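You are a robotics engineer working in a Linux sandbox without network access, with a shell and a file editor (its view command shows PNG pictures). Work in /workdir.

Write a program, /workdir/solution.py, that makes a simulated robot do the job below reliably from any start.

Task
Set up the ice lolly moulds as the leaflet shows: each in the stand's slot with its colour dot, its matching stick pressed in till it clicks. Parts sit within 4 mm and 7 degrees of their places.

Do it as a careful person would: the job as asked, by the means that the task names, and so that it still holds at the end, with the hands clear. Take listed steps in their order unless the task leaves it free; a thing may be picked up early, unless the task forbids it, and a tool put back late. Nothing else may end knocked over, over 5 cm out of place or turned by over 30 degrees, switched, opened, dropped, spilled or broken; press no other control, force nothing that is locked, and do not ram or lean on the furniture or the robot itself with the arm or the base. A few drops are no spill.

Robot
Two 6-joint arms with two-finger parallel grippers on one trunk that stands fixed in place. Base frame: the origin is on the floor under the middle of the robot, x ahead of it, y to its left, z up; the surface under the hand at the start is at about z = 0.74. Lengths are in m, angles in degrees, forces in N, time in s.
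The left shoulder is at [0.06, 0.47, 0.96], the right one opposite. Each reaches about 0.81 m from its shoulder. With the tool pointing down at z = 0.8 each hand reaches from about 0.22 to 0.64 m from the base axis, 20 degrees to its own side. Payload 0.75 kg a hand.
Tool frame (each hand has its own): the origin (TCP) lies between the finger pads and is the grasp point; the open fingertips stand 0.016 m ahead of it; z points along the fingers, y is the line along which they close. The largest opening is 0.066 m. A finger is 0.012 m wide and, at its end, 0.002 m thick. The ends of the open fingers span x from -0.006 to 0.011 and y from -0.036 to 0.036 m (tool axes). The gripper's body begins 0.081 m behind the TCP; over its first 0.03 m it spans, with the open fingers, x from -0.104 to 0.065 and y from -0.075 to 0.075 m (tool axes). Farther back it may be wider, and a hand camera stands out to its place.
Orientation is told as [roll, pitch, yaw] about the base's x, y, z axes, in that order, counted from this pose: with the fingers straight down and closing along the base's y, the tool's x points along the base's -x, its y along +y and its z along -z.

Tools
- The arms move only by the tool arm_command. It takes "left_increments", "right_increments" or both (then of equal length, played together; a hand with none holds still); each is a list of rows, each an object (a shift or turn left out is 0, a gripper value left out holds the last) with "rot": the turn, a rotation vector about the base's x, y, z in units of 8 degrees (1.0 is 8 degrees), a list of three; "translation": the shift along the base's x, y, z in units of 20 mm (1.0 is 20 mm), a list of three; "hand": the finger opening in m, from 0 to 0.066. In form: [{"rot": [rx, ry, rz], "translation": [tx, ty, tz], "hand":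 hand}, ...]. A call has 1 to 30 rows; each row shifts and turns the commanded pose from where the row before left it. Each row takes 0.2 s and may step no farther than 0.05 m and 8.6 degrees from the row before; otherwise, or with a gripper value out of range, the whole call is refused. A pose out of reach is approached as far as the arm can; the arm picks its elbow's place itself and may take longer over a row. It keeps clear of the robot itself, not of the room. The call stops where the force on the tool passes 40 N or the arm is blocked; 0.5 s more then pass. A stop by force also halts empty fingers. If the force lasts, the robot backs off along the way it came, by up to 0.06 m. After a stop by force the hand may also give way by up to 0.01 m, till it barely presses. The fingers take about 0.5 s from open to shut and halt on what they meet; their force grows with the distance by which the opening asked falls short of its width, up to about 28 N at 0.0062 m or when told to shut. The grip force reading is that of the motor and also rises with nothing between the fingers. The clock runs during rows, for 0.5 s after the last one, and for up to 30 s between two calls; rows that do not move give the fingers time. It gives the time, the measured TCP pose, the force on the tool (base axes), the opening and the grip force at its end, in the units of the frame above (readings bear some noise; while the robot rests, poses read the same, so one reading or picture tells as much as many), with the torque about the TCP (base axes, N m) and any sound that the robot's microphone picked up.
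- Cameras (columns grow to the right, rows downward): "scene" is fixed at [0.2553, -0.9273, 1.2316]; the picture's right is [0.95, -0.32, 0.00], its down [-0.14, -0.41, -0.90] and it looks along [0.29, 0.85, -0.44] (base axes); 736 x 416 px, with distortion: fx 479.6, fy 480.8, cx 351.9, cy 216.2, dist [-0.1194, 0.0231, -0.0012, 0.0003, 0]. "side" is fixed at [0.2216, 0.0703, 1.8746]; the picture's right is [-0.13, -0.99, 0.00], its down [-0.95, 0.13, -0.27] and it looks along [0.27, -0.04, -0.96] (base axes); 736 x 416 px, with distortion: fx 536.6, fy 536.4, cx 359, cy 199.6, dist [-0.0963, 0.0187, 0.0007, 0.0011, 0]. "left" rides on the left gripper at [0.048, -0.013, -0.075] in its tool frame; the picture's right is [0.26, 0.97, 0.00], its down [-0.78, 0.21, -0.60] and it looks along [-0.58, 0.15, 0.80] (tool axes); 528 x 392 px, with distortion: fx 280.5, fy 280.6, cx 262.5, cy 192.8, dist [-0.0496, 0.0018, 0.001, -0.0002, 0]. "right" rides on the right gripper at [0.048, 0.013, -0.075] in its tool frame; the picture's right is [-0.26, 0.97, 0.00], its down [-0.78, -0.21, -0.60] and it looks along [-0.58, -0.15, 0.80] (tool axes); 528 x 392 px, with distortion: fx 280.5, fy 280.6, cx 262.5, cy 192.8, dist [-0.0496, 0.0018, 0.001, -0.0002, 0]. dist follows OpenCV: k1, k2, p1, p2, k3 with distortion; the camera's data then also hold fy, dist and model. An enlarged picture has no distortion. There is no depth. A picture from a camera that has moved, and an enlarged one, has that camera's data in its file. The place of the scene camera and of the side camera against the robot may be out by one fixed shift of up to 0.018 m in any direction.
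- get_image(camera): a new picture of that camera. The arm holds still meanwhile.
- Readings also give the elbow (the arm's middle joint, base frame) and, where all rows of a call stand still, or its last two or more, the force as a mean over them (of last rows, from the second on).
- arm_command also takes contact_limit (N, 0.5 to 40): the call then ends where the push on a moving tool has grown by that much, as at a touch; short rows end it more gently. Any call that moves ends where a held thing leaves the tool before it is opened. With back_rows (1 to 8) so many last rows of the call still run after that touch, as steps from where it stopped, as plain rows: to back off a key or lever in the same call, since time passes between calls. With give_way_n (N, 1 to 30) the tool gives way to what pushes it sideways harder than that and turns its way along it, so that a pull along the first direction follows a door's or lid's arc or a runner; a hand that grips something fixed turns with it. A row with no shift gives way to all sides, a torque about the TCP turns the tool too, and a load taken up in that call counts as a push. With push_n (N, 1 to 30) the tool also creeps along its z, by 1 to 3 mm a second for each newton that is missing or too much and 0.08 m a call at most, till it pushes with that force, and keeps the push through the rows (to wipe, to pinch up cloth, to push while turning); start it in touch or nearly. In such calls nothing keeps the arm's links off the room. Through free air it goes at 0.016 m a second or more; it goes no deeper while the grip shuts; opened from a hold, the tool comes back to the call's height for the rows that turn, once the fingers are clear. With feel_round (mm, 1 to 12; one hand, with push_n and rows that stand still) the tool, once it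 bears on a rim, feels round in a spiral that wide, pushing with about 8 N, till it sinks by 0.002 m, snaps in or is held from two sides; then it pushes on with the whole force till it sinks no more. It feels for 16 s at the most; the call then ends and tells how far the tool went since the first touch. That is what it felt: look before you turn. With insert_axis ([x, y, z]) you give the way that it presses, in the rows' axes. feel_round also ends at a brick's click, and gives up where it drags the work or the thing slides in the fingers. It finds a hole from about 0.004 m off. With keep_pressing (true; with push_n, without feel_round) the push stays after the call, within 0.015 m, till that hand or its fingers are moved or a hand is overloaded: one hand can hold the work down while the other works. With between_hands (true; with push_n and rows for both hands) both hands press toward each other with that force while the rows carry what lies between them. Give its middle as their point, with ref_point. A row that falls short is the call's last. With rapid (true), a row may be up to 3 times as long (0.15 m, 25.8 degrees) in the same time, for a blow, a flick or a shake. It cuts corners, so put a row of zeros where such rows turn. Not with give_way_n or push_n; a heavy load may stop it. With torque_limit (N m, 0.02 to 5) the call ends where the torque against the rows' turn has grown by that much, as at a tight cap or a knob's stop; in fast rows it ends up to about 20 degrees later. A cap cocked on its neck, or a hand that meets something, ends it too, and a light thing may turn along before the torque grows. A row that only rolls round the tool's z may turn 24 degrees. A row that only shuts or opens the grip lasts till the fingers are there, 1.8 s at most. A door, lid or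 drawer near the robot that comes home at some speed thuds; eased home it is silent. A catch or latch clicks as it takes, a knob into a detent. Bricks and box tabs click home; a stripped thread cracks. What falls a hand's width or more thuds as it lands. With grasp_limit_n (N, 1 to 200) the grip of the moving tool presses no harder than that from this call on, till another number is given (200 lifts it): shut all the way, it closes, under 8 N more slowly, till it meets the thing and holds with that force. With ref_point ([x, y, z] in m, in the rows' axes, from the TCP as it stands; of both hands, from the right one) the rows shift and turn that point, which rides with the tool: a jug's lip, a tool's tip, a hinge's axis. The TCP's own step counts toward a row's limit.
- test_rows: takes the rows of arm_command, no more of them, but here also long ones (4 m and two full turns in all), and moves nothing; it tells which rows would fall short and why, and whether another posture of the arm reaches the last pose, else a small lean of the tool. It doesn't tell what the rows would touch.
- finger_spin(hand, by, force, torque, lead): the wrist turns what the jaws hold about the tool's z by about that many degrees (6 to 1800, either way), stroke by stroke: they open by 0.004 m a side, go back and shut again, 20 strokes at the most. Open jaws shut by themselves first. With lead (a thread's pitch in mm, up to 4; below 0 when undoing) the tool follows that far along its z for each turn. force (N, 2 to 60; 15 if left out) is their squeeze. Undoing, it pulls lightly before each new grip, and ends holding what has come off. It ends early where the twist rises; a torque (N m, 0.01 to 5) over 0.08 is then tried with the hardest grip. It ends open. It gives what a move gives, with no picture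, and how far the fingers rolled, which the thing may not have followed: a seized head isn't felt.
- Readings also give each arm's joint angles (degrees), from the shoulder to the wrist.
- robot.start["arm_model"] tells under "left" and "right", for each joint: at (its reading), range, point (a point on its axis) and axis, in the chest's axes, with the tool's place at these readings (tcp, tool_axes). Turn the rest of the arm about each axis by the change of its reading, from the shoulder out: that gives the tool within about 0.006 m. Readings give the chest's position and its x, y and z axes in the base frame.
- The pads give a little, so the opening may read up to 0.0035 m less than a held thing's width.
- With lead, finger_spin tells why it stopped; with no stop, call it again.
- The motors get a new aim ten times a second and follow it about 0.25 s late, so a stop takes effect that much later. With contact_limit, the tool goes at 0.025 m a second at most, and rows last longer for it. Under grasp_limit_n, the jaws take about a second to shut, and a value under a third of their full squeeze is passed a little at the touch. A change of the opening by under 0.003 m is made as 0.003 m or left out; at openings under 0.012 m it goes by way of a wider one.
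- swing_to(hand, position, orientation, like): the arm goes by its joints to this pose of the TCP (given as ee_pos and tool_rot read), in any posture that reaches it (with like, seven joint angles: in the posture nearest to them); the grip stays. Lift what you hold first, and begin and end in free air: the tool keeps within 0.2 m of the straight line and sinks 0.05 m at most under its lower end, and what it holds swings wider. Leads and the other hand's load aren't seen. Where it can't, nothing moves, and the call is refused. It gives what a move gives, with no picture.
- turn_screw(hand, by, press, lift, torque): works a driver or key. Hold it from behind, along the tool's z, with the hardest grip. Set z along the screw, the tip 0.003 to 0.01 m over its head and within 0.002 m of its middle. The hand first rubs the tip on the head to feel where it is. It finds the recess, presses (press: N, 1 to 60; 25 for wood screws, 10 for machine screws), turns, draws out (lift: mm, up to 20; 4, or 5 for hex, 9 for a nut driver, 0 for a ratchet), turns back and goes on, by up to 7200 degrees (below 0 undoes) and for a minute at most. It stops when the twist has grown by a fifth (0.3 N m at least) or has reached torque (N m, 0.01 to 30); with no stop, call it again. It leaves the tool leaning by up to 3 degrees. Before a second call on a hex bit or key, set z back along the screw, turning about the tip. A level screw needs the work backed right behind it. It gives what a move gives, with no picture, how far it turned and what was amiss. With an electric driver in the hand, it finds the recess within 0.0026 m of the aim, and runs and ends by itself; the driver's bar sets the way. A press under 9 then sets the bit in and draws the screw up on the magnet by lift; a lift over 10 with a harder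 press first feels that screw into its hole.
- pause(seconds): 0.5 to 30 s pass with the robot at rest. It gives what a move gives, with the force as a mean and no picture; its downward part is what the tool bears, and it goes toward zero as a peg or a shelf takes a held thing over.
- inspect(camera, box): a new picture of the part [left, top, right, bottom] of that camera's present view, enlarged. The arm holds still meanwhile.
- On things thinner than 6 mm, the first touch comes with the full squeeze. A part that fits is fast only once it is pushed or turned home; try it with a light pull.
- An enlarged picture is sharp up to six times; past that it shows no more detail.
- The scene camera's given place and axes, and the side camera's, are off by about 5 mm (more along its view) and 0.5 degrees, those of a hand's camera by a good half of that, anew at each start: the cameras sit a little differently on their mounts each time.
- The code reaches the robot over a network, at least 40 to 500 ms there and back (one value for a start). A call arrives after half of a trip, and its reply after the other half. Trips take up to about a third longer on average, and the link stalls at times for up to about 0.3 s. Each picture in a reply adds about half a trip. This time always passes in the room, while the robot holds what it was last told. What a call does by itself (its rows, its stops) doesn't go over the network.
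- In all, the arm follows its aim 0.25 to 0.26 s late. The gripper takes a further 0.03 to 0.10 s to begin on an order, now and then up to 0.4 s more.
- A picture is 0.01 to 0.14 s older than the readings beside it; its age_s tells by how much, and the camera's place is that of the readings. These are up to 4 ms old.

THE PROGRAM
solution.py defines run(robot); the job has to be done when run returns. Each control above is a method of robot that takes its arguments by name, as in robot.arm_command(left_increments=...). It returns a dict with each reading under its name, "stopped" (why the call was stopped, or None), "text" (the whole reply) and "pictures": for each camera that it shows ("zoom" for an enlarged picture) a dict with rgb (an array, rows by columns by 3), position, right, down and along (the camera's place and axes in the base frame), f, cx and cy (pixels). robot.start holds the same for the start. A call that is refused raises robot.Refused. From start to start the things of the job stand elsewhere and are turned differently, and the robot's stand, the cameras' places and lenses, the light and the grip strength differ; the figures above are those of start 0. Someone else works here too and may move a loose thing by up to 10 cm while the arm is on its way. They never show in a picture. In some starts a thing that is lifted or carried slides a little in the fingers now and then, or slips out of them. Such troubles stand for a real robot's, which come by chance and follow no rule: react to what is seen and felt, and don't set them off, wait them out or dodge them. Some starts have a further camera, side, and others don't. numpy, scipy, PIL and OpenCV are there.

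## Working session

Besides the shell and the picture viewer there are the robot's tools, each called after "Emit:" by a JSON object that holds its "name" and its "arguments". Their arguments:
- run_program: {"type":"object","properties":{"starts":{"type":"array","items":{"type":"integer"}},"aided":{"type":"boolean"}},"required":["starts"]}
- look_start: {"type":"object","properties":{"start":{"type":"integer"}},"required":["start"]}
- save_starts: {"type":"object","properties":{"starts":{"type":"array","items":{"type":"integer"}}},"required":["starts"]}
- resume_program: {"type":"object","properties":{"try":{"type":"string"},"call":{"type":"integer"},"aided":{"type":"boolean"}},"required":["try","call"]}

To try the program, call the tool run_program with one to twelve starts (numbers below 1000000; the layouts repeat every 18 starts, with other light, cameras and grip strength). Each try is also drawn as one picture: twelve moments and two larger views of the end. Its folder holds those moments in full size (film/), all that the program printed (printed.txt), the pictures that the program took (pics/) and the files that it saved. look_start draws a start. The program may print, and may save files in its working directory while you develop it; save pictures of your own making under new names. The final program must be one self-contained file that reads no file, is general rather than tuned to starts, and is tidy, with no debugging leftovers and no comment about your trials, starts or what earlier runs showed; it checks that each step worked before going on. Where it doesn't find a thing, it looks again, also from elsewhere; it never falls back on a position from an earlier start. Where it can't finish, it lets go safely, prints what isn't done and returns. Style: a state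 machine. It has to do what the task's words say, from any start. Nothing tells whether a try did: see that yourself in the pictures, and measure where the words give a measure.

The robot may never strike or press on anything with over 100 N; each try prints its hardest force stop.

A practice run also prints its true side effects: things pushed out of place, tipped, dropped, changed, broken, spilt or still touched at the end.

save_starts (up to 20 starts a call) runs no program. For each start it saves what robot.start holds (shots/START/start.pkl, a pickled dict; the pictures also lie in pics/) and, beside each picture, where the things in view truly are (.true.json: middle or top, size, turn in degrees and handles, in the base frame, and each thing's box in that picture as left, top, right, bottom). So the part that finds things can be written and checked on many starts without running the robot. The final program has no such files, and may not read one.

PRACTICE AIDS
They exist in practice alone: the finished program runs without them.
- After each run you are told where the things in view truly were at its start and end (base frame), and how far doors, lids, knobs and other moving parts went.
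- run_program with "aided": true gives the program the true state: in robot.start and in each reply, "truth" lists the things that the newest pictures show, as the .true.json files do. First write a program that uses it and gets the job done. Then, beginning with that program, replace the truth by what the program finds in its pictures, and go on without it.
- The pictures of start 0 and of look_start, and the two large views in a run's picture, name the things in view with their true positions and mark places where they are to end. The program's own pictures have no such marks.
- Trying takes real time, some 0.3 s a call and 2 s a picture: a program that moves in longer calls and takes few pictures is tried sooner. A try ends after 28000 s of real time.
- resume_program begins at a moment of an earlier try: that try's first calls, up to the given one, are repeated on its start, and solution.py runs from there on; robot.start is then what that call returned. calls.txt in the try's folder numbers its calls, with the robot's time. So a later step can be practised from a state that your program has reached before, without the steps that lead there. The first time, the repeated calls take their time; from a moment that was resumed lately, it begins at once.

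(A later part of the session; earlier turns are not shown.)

View /workdir/pics/m_side_0.png

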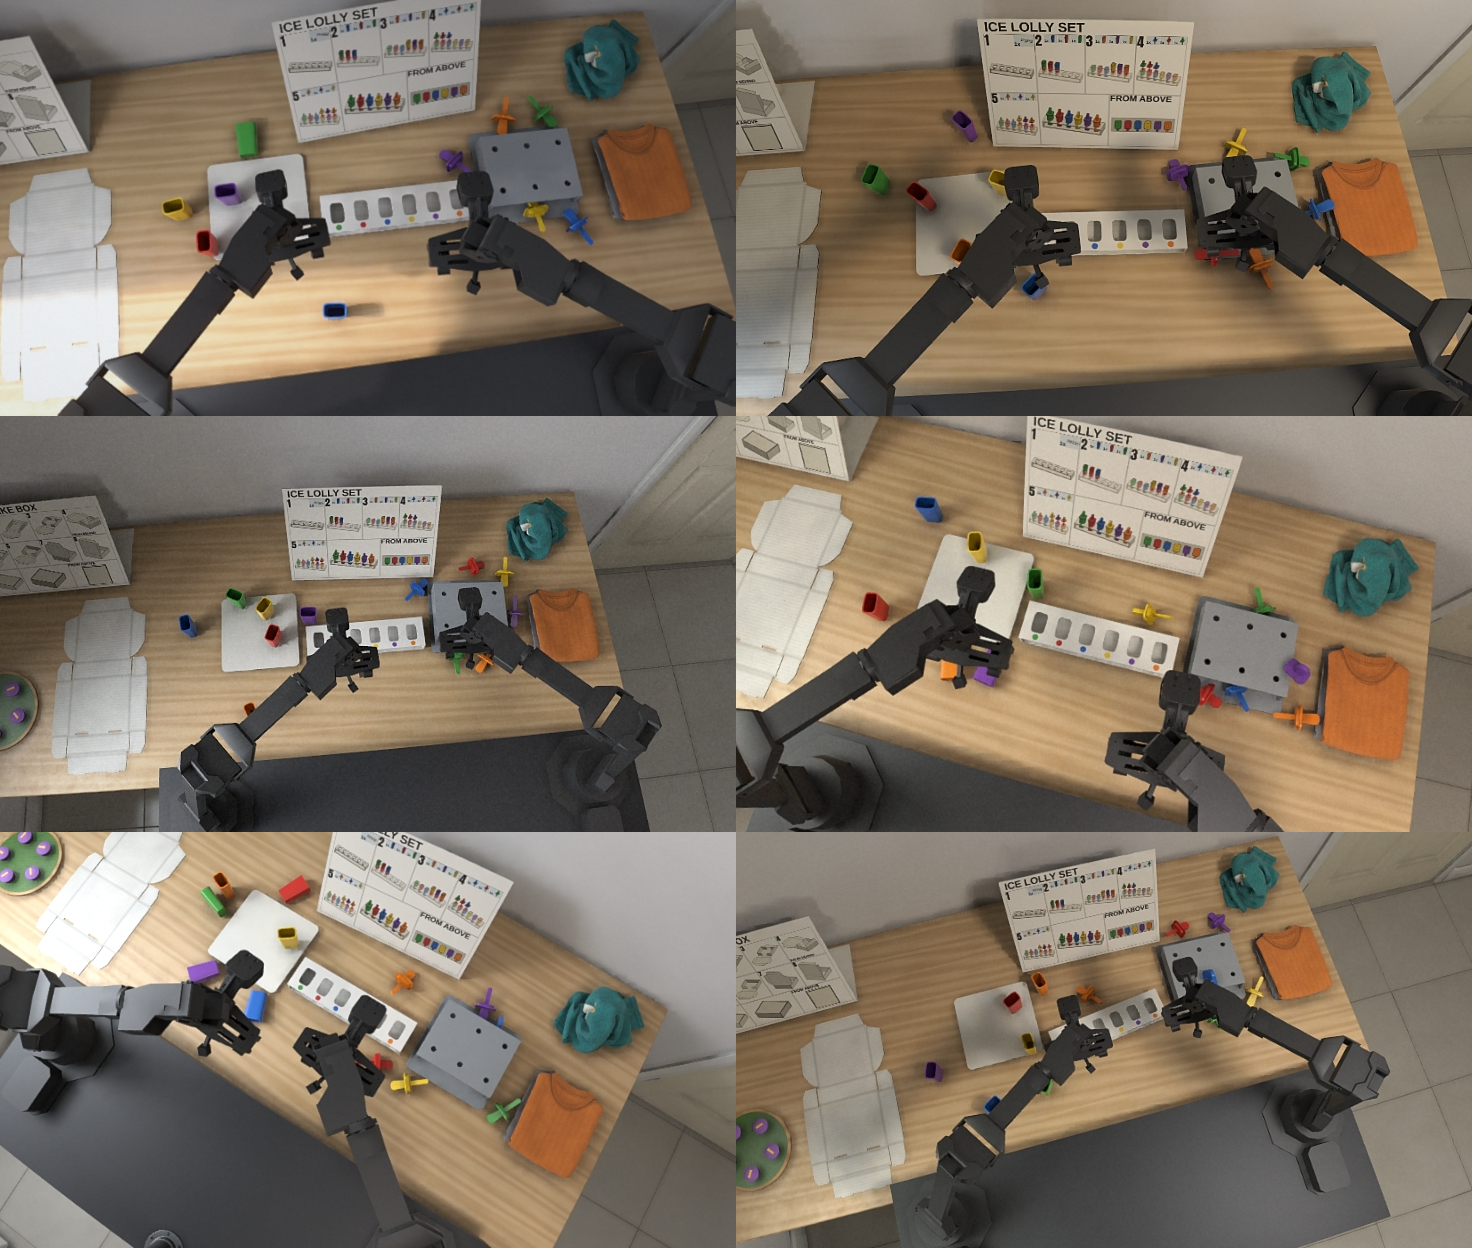

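View /workdir/pics/m_scene_0.png

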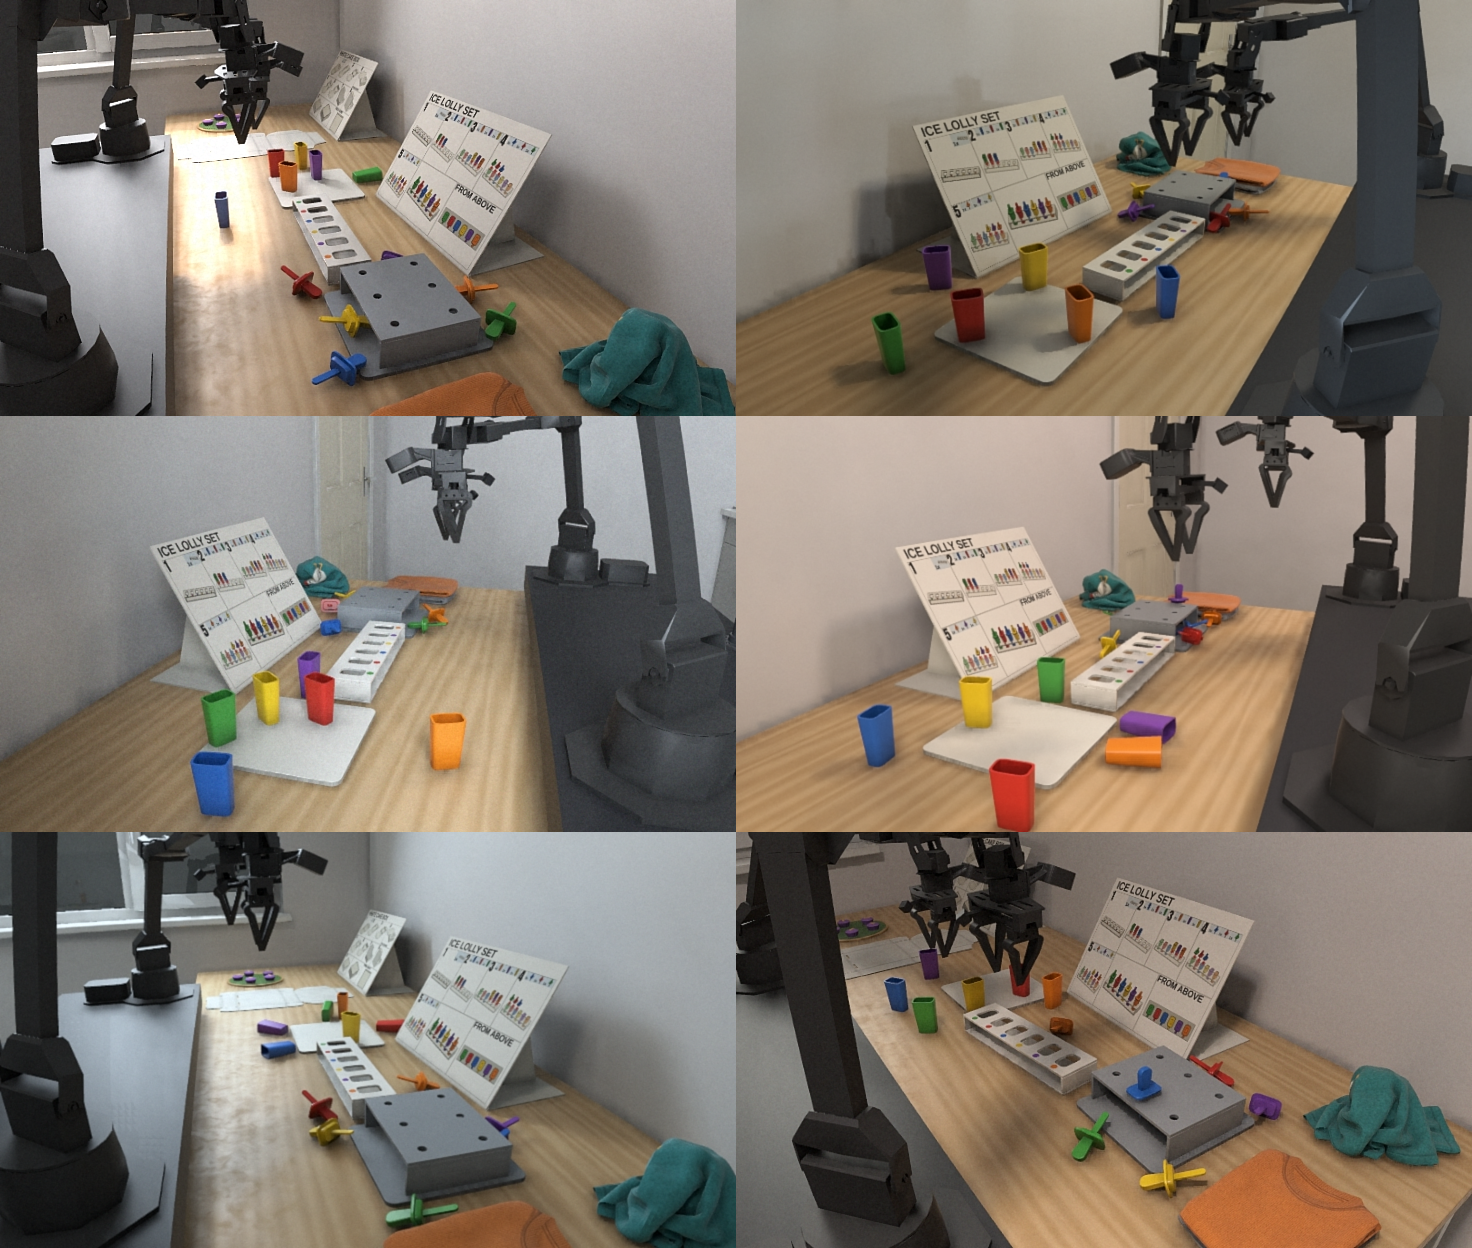

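View /workdir/pics/m_side_1.png

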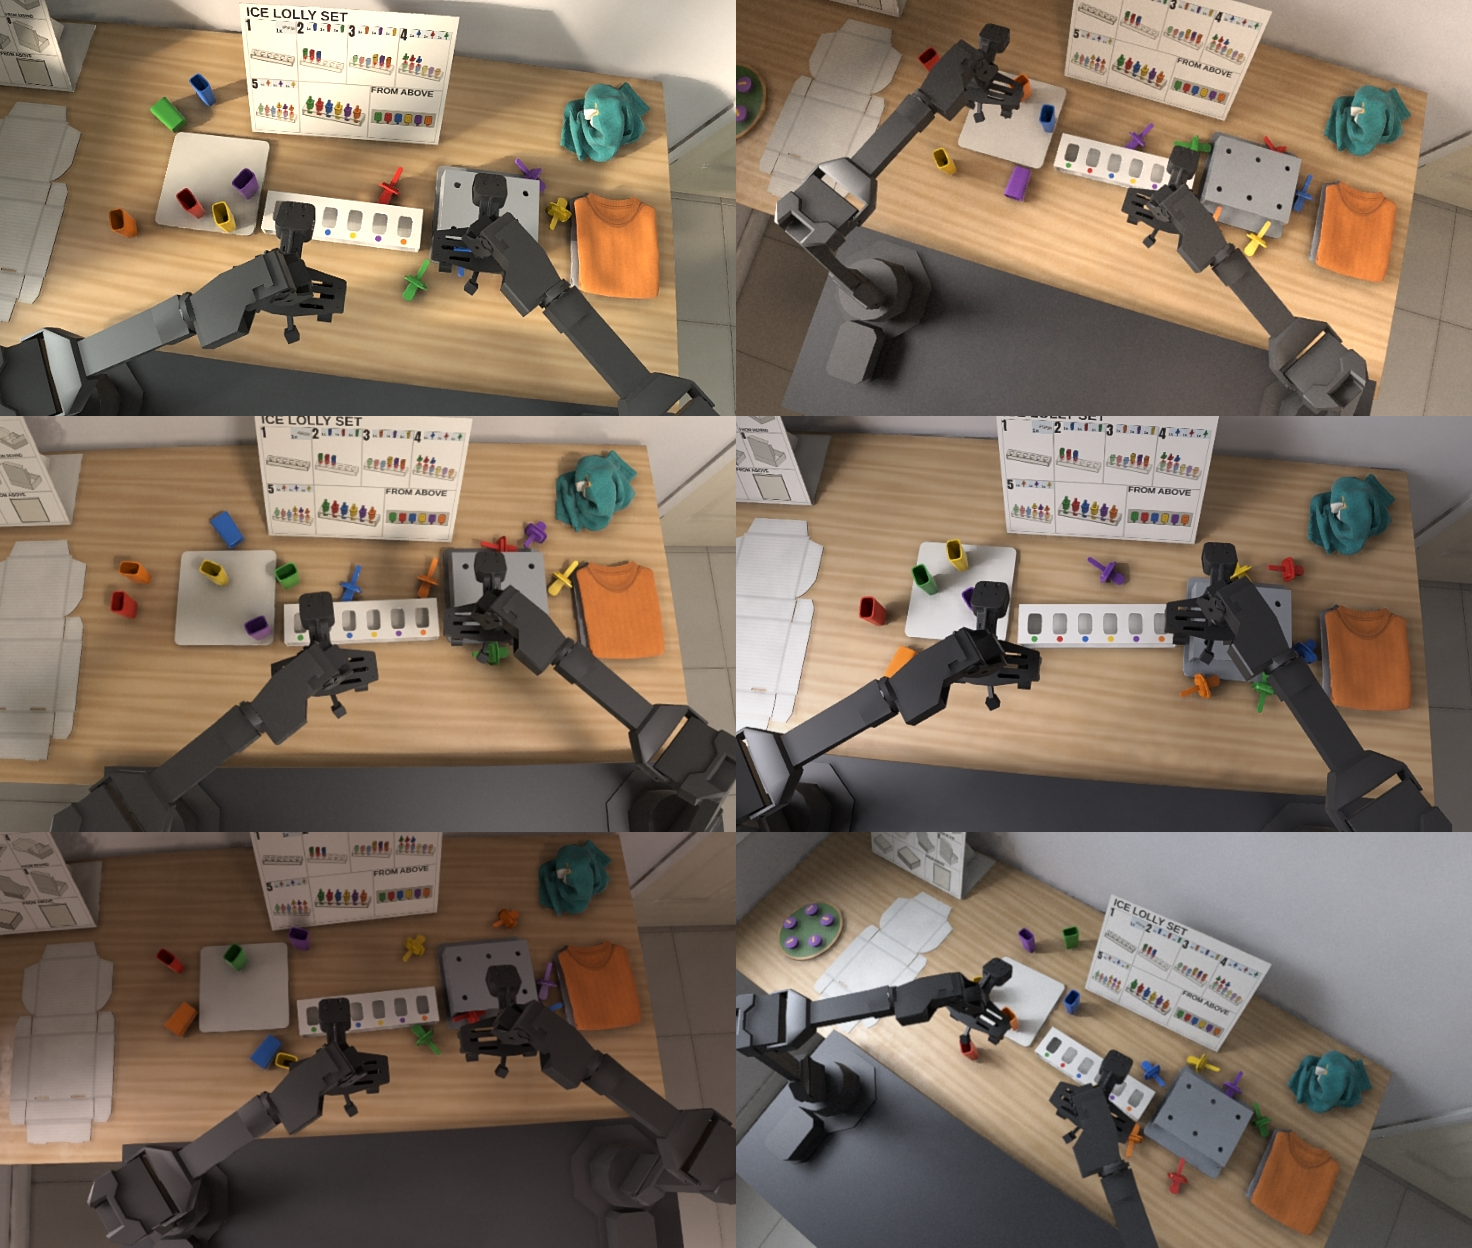

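View /workdir/pics/m_side_2.png

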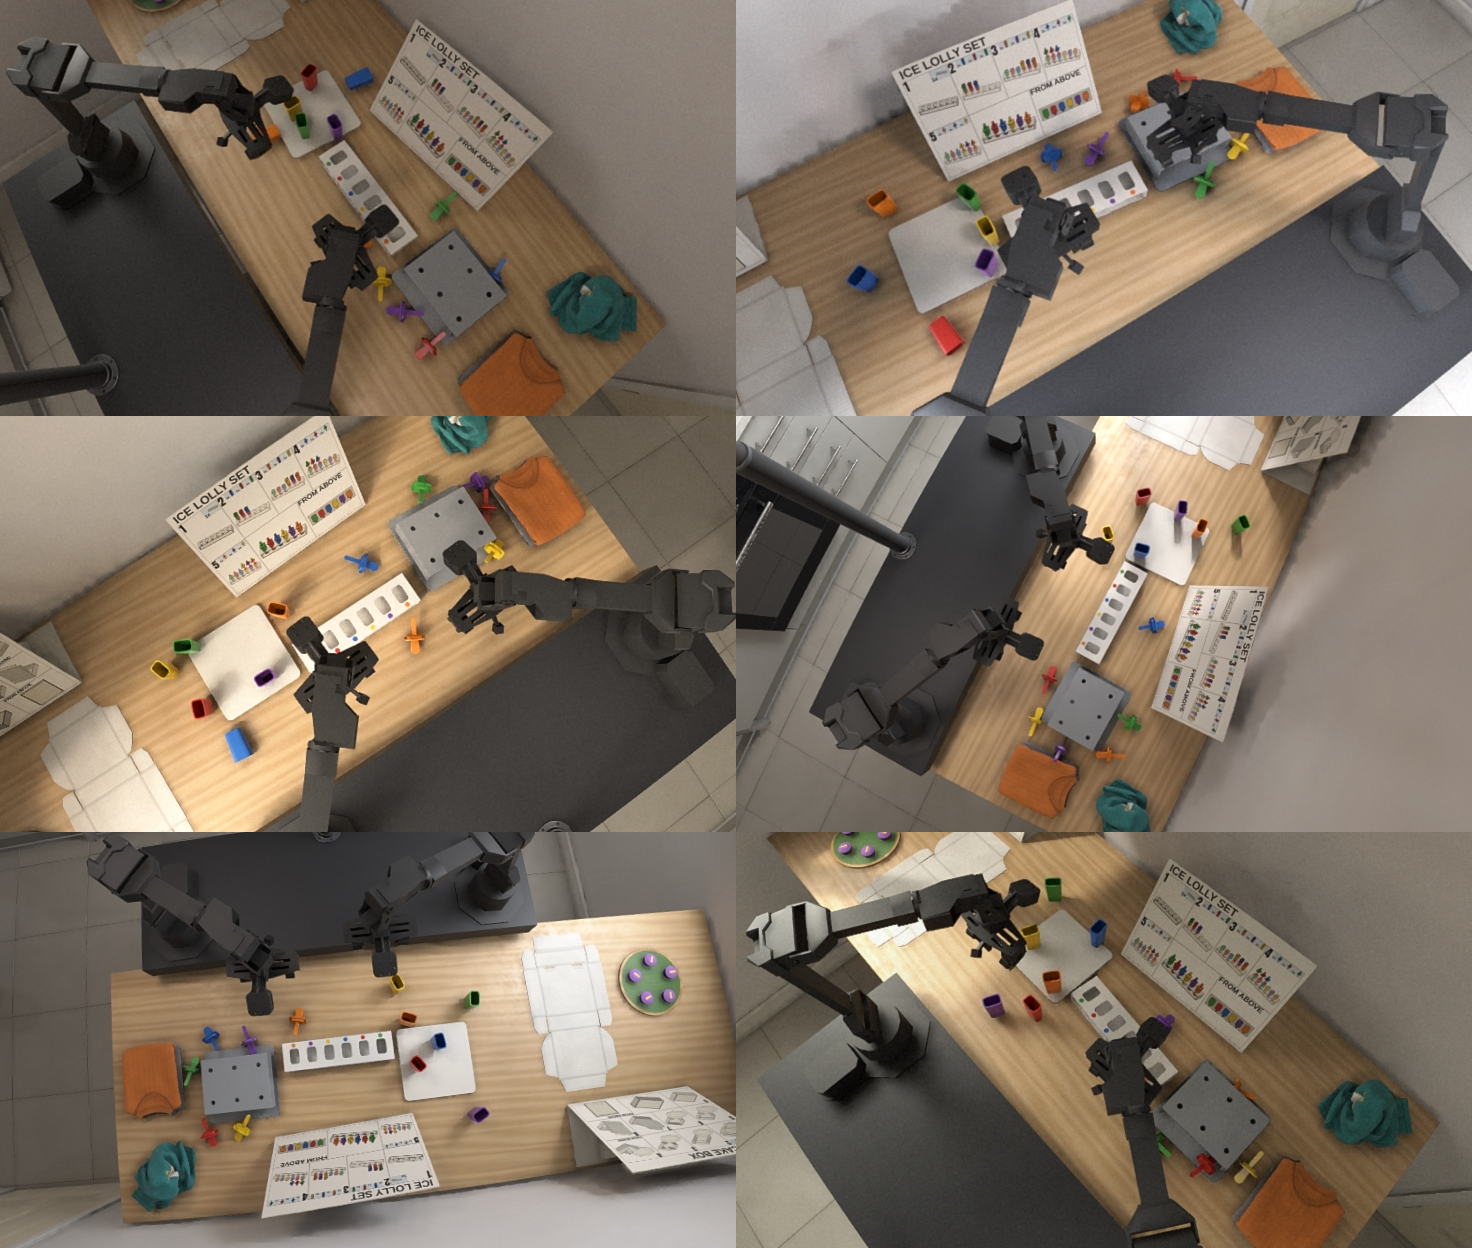

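```bash
cd /workdir; cat > solution.py <<'EOF'
import numpy as np
def run(robot):
    r=robot.inspect(camera='side',box=[270,0,490,145])
    print(r['text']); print({k:(v if k!='rgb' else v.shape) for k,v in r['pictures']['zoom'].items()})
    print(r.keys())
    r=robot.inspect(camera='scene',box=[375,85,555,270])
    r=robot.inspect(camera='scene',box=[300,330,400,400])
    r=robot.inspect(camera='scene',box=[305,290,385,350])
    r=robot.inspect(camera='scene',box=[270,250,350,310])
    r=robot.inspect(camera='scene',box=[450,265,530,345])
    r=robot.inspect(camera='scene',box=[255,135,345,200])
    r=robot.inspect(camera='scene',box=[280,185,390,290])
    r=robot.inspect(camera='scene',box=[180,0,320,150])
    r=robot.inspect(camera='side',box=[315,170,475,245])
    r=robot.inspect(camera='side',box=[430,90,610,250])
    r=robot.arm_command(right_increments=[{'translation':[0,0,-1],'hand':0.03}]*3)
    print(r['text']); print(r.keys(), r['pictures'].keys())
    r=robot.get_image(camera='right')
    print(r['text'])
    r=robot.test_rows(right_increments=[{'translation':[10,0,-8]},{'translation':[10,0,0]},{'rot':[0,-10,0]}])
    print(r)
    r=robot.pause(seconds=0.5)
    print(r)
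EOF
```

```text
(no output)
```

Emit:
{"name": "run_program", "arguments": {"starts": [0], "aided": true}}

```text
start 0: the program ran to its end; ended at 6 s after 15 calls; force stops 0; side effects: none; picture: runs/002_start0/film.png
truly, at the start (base frame, m): lolly stand middle [0.493, -0.052, 0.762], turned -91.0 degrees; red lolly mould middle [0.463, 0.357, 0.785], turned -90.0 degrees; orange lolly mould middle [0.474, 0.241, 0.785], turned -135.0 degrees; yellow lolly mould middle [0.549, 0.421, 0.777], turned -172.0 degrees; green lolly mould middle [0.701, 0.262, 0.754], turned 180.0 degrees; blue lolly mould middle [0.29, 0.108, 0.777], turned 174.0 degrees; purple lolly mould middle [0.565, 0.305, 0.785], turned 1.0 degrees; red lolly stick middle [0.398, -0.21, 0.76], turned -54.0 degrees; orange lolly stick middle [0.679, -0.333, 0.759], turned 162.0 degrees; yellow lolly stick middle [0.44, -0.354, 0.768], turned 1.0 degrees; green lolly stick middle [0.681, -0.425, 0.759], turned -148.0 degrees; blue lolly stick middle [0.398, -0.445, 0.759], turned 22.0 degrees; purple lolly stick middle [0.58, -0.202, 0.76], turned 37.0 degrees; square white board middle [0.545, 0.25, 0.744], turned -90.0 degrees; grey drainer middle [0.539, -0.353, 0.771], turned -91.0 degrees
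truly, at the end (base frame, m): lolly stand middle [0.493, -0.052, 0.762], turned -91.0 degrees; red lolly mould middle [0.463, 0.357, 0.785], turned -90.0 degrees; orange lolly mould middle [0.474, 0.241, 0.785], turned -135.0 degrees; yellow lolly mould middle [0.549, 0.421, 0.777], turned -172.0 degrees; green lolly mould middle [0.701, 0.262, 0.754], turned 180.0 degrees; blue lolly mould middle [0.29, 0.108, 0.777], turned 174.0 degrees; purple lolly mould middle [0.565, 0.305, 0.785], turned 1.0 degrees; red lolly stick middle [0.398, -0.21, 0.76], turned -54.0 degrees; orange lolly stick middle [0.679, -0.333, 0.759], turned 162.0 degrees; yellow lolly stick middle [0.44, -0.354, 0.768], turned 1.0 degrees; green lolly stick middle [0.681, -0.425, 0.759], turned -148.0 degrees; blue lolly stick middle [0.398, -0.445, 0.759], turned 22.0 degrees; purple lolly stick middle [0.58, -0.202, 0.76], turned 37.0 degrees; square white board middle [0.545, 0.25, 0.744], turned -90.0 degrees; grey drainer middle [0.539, -0.353, 0.771], turned -91.0 degrees
_finger_force': 0.0, 'right_joint angles': [51.7, 15.8, 0.0, 85.6, 0.0, 78.6, 51.4], 'right_elbow': [0.1459, -0.3611, 1.2329], 'chest position': [0.0, -0.0001, 0.9599], 'chest axes': [[1.0, 0.0, 0.0], [0.0, 1.0, 0.0], [0.0, 0.0, 1.0]], 'truth': [{'name': 'lolly stand', 'centre': [0.493, -0.052, 0.762], 'size': [0.328, 0.084, 0.044], 'yaw': -91.0, 'tilt': 0, 'foot_top_z': [0.74, 0.784]}, {'name': 'red lolly mould', 'centre': [0.463, 0.357, 0.785], 'size': [0.031, 0.047, 0.075], 'yaw': -90.0, 'tilt': 0, 'foot_top_z': [0.748, 0.823]}, {'name': 'orange lolly mould', 'centre': [0.474, 0.241, 0.785], 'size': [0.031, 0.047, 0.075], 'yaw': -135.0, 'tilt': 0, 'foot_top_z': [0.748, 0.823]}, {'name': 'yellow lolly mould', 'centre':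 [0.549, 0.421, 0.777], 'size': [0.031, 0.047, 0.075], 'yaw': -172.0, 'tilt': 0, 'foot_top_z': [0.74, 0.815]}, {'name': 'green lolly mould', 'centre': [0.701, 0.262, 0.754], 'size': [0.031, 0.047, 0.075], 'yaw': 180.0, 'tilt': 87, 'foot_top_z': [0.737, 0.771]}, {'name': 'blue lolly mould', 'centre': [0.29, 0.108, 0.777], 'size': [0.031, 0.047, 0.075], 'yaw': 174.0, 'tilt': 0, 'foot_top_z': [0.74, 0.815]}, {'name': 'purple lolly mould', 'centre': [0.565, 0.305, 0.785], 'size': [0.031, 0.047, 0.075], 'yaw': 1.0, 'tilt': 0, 'foot_top_z': [0.748, 0.823]}, {'name': 'red lolly stick', 'centre': [0.398, -0.21, 0.76], 'size': [0.036, 0.052, 0.094], 'yaw': -54.0, 'tilt': 109, 'foot_top_z': [0.728, 0.792]}, {'name': 'orange lolly stick', 'centre': [0.679, -0.333, 0.759], 'size': [0.036, 0.052, 0.094], 'yaw': 162.0, 'tilt': 97, 'foot_top_z': [0.735, 0.783]}, {'name': 'yellow lolly stick', 'centre': [0.44, -0.354, 0.768], 'size': [0.036, 0.052, 0.094], 'yaw': 1.0, 'tilt': 109, 'foot_top_z': [0.736, 0.8]}, {'name': 'green lolly stick', 'centre': [0.681, -0.425, 0.759], 'size': [0.036, 0.052, 0.094], 'yaw': -148.0, 'tilt': 97, 'foot_top_z': [0.735, 0.783]}, {'name': 'blue lolly stick', 'centre': [0.398, -0.445, 0.759], 'size': [0.036, 0.052, 0.094], 'yaw': 22.0, 'tilt': 97, 'foot_top_z': [0.735, 0.783]}, {'name': 'purple lolly stick', 'centre': [0.58, -0.202, 0.76], 'size': [0.036, 0.052, 0.094], 'yaw': 37.0, 'tilt': 109, 'foot_top_z': [0.728, 0.792]}, {'name': 'square white board', 'centre': [0.545, 0.25, 0.744], 'size': [0.22, 0.22, 0.008], 'yaw': -90.0, 'tilt': 0, 'foot_top_z': [0.74, 0.748]}, {'name': 'grey drainer', 'centre': [0.539, -0.353, 0.771], 'size': [0.22, 0.22, 0.062], 'yaw': -91.0, 'tilt': 0, 'foot_top_z': [0.74, 0.802]}], 'pictures': {}}
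```

```bash
cd /workdir; ls runs/002_start0 runs/002_start0/*/; cut -c1-700 runs/002_start0/printed.txt | head -80; cat runs/002_start0/calls.txt | cut -c1-200
```

```text
runs/002_start0:
calls.txt
film
film.png
pics
printed.txt
solution.py

runs/002_start0/film/:
00_0s.png
01_0s.png
02_0s.png
03_6s.png
04_6s.png
05_6s.png
06_6s.png
07_6s.png
08_6s.png
09_6s.png
10_6s.png
11_6s.png

runs/002_start0/pics/:
000_left.json
000_left.png
000_right.json
000_right.png
000_scene.json
000_scene.png
000_side.json
000_side.png
001_zoom.json
001_zoom.png
002_zoom.json
002_zoom.png
003_zoom.json
003_zoom.png
004_zoom.json
004_zoom.png
005_zoom.json
005_zoom.png
006_zoom.json
006_zoom.png
007_zoom.json
007_zoom.png
008_zoom.json
008_zoom.png
009_zoom.json
009_zoom.png
010_zoom.json
010_zoom.png
011_zoom.json
011_zoom.png
013_right.json
013_right.png
2.79 times; it has an f, cx and cy of its own
{'position': array([0.2216, 0.0703, 1.8746]), 'right': array([-0.1349, -0.9909,  0.    ]), 'down': array([-0.9541,  0.1299, -0.2699]), 'along': array([ 0.2674, -0.0364, -0.9629]), 'f': 1499.0, 'cx': 308.1, 'cy': 568.7, 'age_s': 0.069, 'rgb': (416, 736, 3)}
dict_keys(['stopped', 'text', '2.79 times; it has an f, cx and cy of its own', 'truth', 'pictures'])
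t: 4.5
left_ee_pos: [0.3851, 0.1616, 0.9666]
left_tool_rot: [0.3, 0.5, -0.1]
left_contact_force: [-0.8, 1.2, -1.5]
left_moment: [-0.11, -0.09, 0.04]
left_opening: 0.0661
left_finger_force: 0.1
left_joint angles: [43.4, 19.4, 0.0, 81.6, 0.1, 79.7, 43.3]
left_elbow: [0.1731, 0.3628, 1.2229]
right_ee_pos: [0.329, -0.1301, 0.9754]
right_tool_rot: [0.1, -0.1, 0.2]
right_contact_force: [0.5, 0.1, 2.0]
right_moment: [-0.12, 0.19, -0.01]
right_opening: 0.03
right_finger_force: 0.1
right_joint angles: [51.7, 15.7, 0.0, 85.3, 0.0, 78.9, 51.4]
right_elbow: [0.1459, -0.3611, 1.2329]
right joints allow a turn about the tool's z of: [120.0, -220.0]
chest position: [0.0, -0.0001, 0.9599]
chest axes: [[1.0, 0.0, 0.0], [0.0, 1.0, 0.0], [0.0, 0.0, 1.0]]
dict_keys(['stopped', 'text', 't', 'left_ee_pos', 'left_tool_rot', 'left_contact_force', 'left_moment', 'left_opening', 'left_finger_force', 'left_joint angles', 'left_elbow', 'right_ee_pos', 'right_tool_rot', 'right_contact_force', 'right_moment', 'right_opening', 'right_finger_force', 'right_joint angles', 'right_elbow', "right joints allow a turn about the tool's z of", 'chest position', 'chest axes', 'truth', 'pictures']) dict_keys([])
taken
{'stopped': None, 'text': 'right hand would fall short: row 2, 3 (row 2: joint 2 at its end (1 is at the shoulder); short by 0.167 m and 0.0 degrees; no clear posture reaches the last pose from here)', 'right hand would fall short': 'row 2, 3 (row 2: joint 2 at its end (1 is at the shoulder); short by 0.167 m and 0.0 degrees; no clear posture reaches the last pose from here)', 'truth': [{'name': 'lolly stand', 'centre': [0.493, -0.052, 0.762], 'size': [0.328, 0.084, 0.044], 'yaw': -91.0, 'tilt': 0, 'foot_top_z': [0.74, 0.784]}, {'name': 'red lolly mould', 'centre': [0.463, 0.357, 0.785], 'size': [0.031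, 0.047, 0.075], 'yaw': -90.0, 'tilt': 0, 'foot_top_z': [0.748, 0.823]}, {'name': 'orange l
{'stopped': None, 'text': 't: 6.2\nleft_ee_pos: [0.3851, 0.1616, 0.9666]\nleft_tool_rot: [0.3, 0.5, -0.1]\nleft_contact_force: [0.1, 0.7, -0.7]\nleft_mean force: [-0.97, 0.95, -0.49]\nleft_moment: [0.0, -0.09, 0.01]\nleft_opening: 0.0661\nleft_finger_force: 0.1\nleft_joint angles: [43.4, 19.4, 0.0, 81.6, 0.1, 79.7, 43.3]\nleft_elbow: [0.1731, 0.3628, 1.2229]\nright_ee_pos: [0.3286, -0.1304, 0.9736]\nright_tool_rot: [0.0, 0.0, 0.2]\nright_contact_force: [0.5, 1.7, 3.0]\nright_mean force: [0.44, 0.82, 2.9]\nright_moment: [-0.13, 0.17, -0.04]\nright_opening: 0.03\nright_finger_force: 0.0\nright_joint angles: [51.7, 15.8, 0.0, 85.6, 0.0, 78.6, 51.4]\nright_elbow: [0.1459, -0.3611, 1.2329]\nchest
1 0.1 s inspect
2 0.4 s inspect
3 0.7 s inspect
4 1.0 s inspect
5 1.3 s inspect
6 1.6 s inspect
7 1.9 s inspect
8 2.2 s inspect
9 2.5 s inspect
10 2.8 s inspect
11 3.1 s inspect
12 4.5 s arm_command
13 4.7 s get_image
14 5.0 s test_rows
15 6.2 s pause
```

```bash
cd /workdir; cat > tile.py <<'EOF'
import sys,numpy as np
from PIL import Image
out=sys.argv[1]; cols=int(sys.argv[2]); sc=float(sys.argv[3])
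ims=[Image.open(f).convert('RGB') for f in sys.argv[4:]]
ims=[i.resize((int(i.width*sc),int(i.height*sc)),Image.LANCZOS) for i in ims]
w=max(i.width for i in ims); h=max(i.height for i in ims)
rows=(len(ims)+cols-1)//cols
M=Image.new('RGB',(w*cols,h*rows))
for k,i in enumerate(ims): M.paste(i,((k%cols)*w,(k//cols)*h))
M.save(out)
EOF
P=runs/002_start0/pics; python3 tile.py pics/a.png 2 1 $P/001_zoom.png $P/002_zoom.png $P/003_zoom.png $P/004_zoom.png $P/005_zoom.png $P/006_zoom.png;  python3 tile.py pics/b.png 2 1 $P/007_zoom.png $P/008_zoom.png $P/009_zoom.png $P/010_zoom.png $P/011_zoom.png $P/013_right.png
```

```text
(no output)
```

View /workdir/pics/a.png

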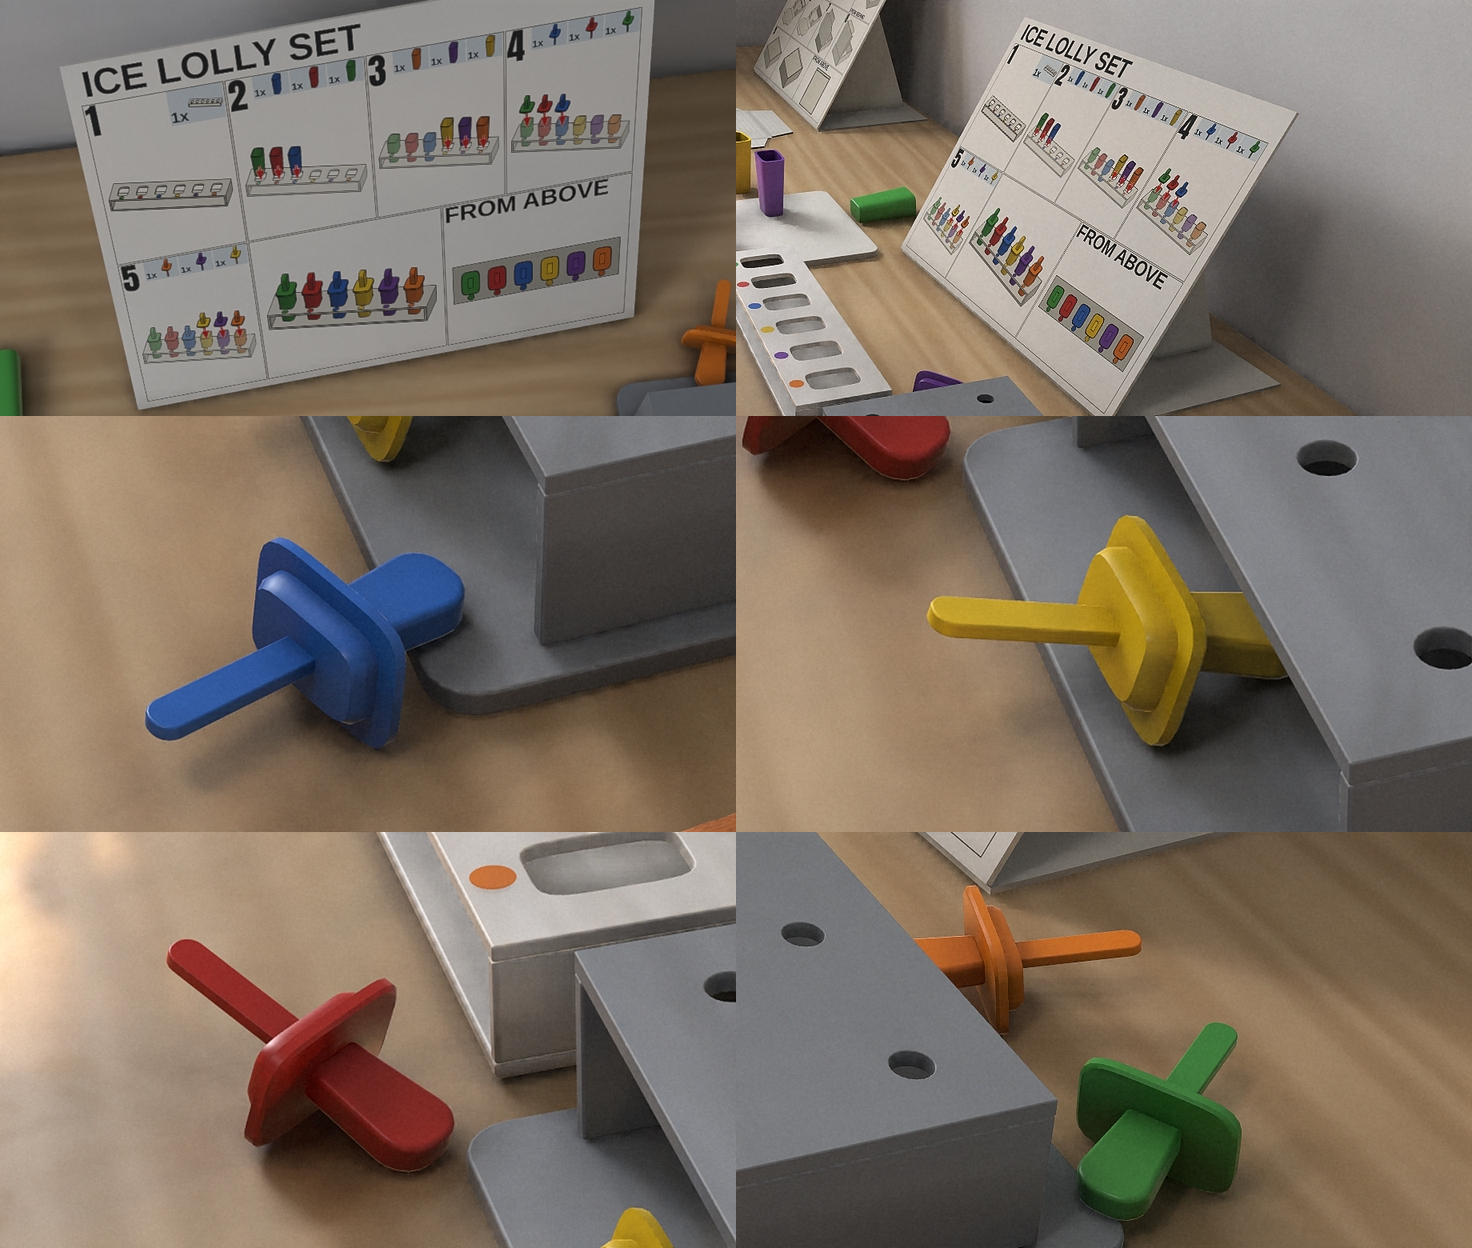

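View /workdir/pics/b.png

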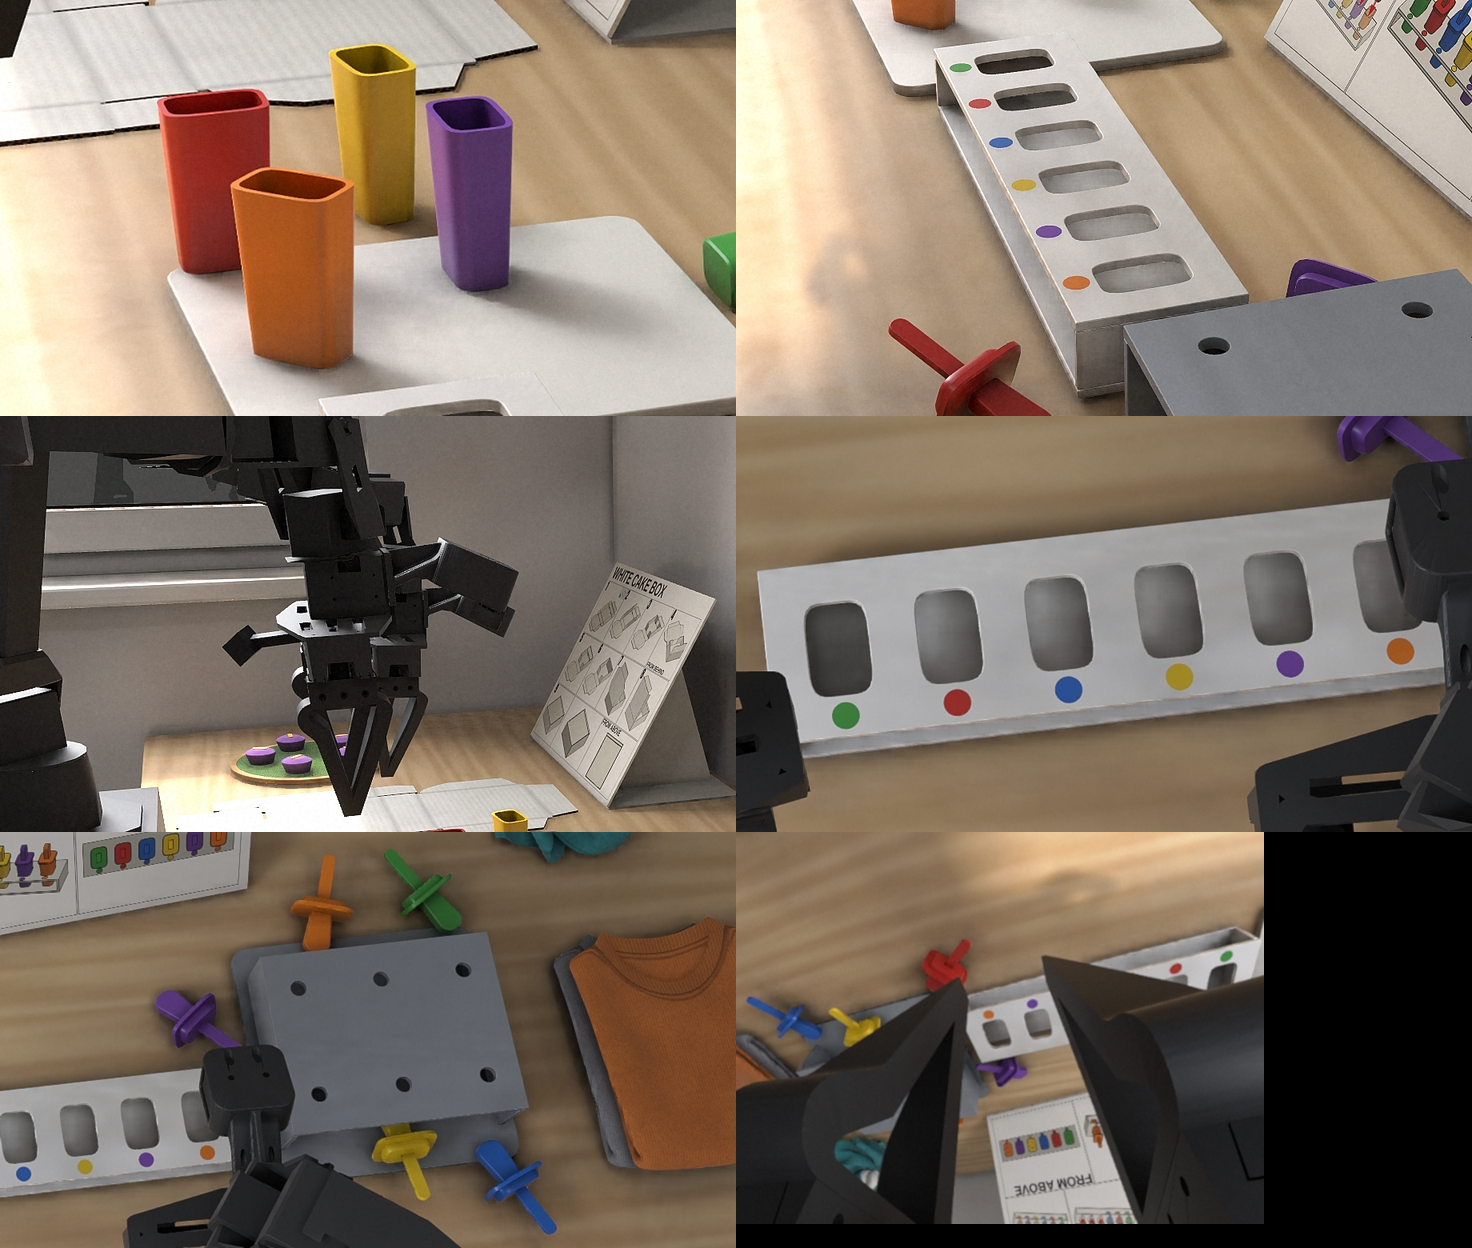

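Emit:
{"name": "save_starts", "arguments": {"starts": [18,19,20,21,22,23,24,25,26,27,28,29,30,31,32,33,34,35,1000,5001]}}

```text
shots/18: start.pkl, pics/000_scene.true.json, pics/000_right.true.json, pics/000_left.true.json, pics/000_side.true.json
shots/19: start.pkl, pics/000_scene.true.json, pics/000_right.true.json, pics/000_left.true.json, pics/000_side.true.json
shots/20: start.pkl, pics/000_scene.true.json, pics/000_right.true.json, pics/000_left.true.json, pics/000_side.true.json
shots/21: start.pkl, pics/000_scene.true.json, pics/000_right.true.json, pics/000_left.true.json, pics/000_side.true.json
shots/22: start.pkl, pics/000_scene.true.json, pics/000_right.true.json, pics/000_left.true.json, pics/000_side.true.json
shots/23: start.pkl, pics/000_scene.true.json, pics/000_right.true.json, pics/000_left.true.json, pics/000_side.true.json
shots/24: start.pkl, pics/000_scene.true.json, pics/000_right.true.json, pics/000_left.true.json, pics/000_side.true.json
shots/25: start.pkl, pics/000_scene.true.json, pics/000_right.true.json, pics/000_left.true.json, pics/000_side.true.json
shots/26: start.pkl, pics/000_scene.true.json, pics/000_right.true.json, pics/000_left.true.json, pics/000_side.true.json
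shots/27: start.pkl, pics/000_scene.true.json, pics/000_right.true.json, pics/000_left.true.json, pics/000_side.true.json
shots/28: start.pkl, pics/000_scene.true.json, pics/000_right.true.json, pics/000_left.true.json, pics/000_side.true.json
shots/29: start.pkl, pics/000_scene.true.json, pics/000_right.true.json, pics/000_left.true.json, pics/000_side.true.json
shots/30: start.pkl, pics/000_scene.true.json, pics/000_right.true.json, pics/000_left.true.json, pics/000_side.true.json
shots/31: start.pkl, pics/000_scene.true.json, pics/000_right.true.json, pics/000_left.true.json, pics/000_side.true.json
shots/32: start.pkl, pics/000_scene.true.json, pics/000_right.true.json, pics/000_left.true.json, pics/000_side.true.json
shots/33: start.pkl, pics/000_scene.true.json, pics/000_right.true.json, pics/000_left.true.json, pics/000_side.true.json
shots/34: start.pkl, pics/000_scene.true.json, pics/000_right.true.json, pics/000_left.true.json, pics/000_side.true.json
shots/35: start.pkl, pics/000_scene.true.json, pics/000_right.true.json, pics/000_left.true.json, pics/000_side.true.json
shots/1000: start.pkl, pics/000_scene.true.json, pics/000_right.true.json, pics/000_left.true.json, pics/000_side.true.json
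shots/5001: start.pkl, pics/000_scene.true.json, pics/000_right.true.json, pics/000_left.true.json, pics/000_side.true.json
```

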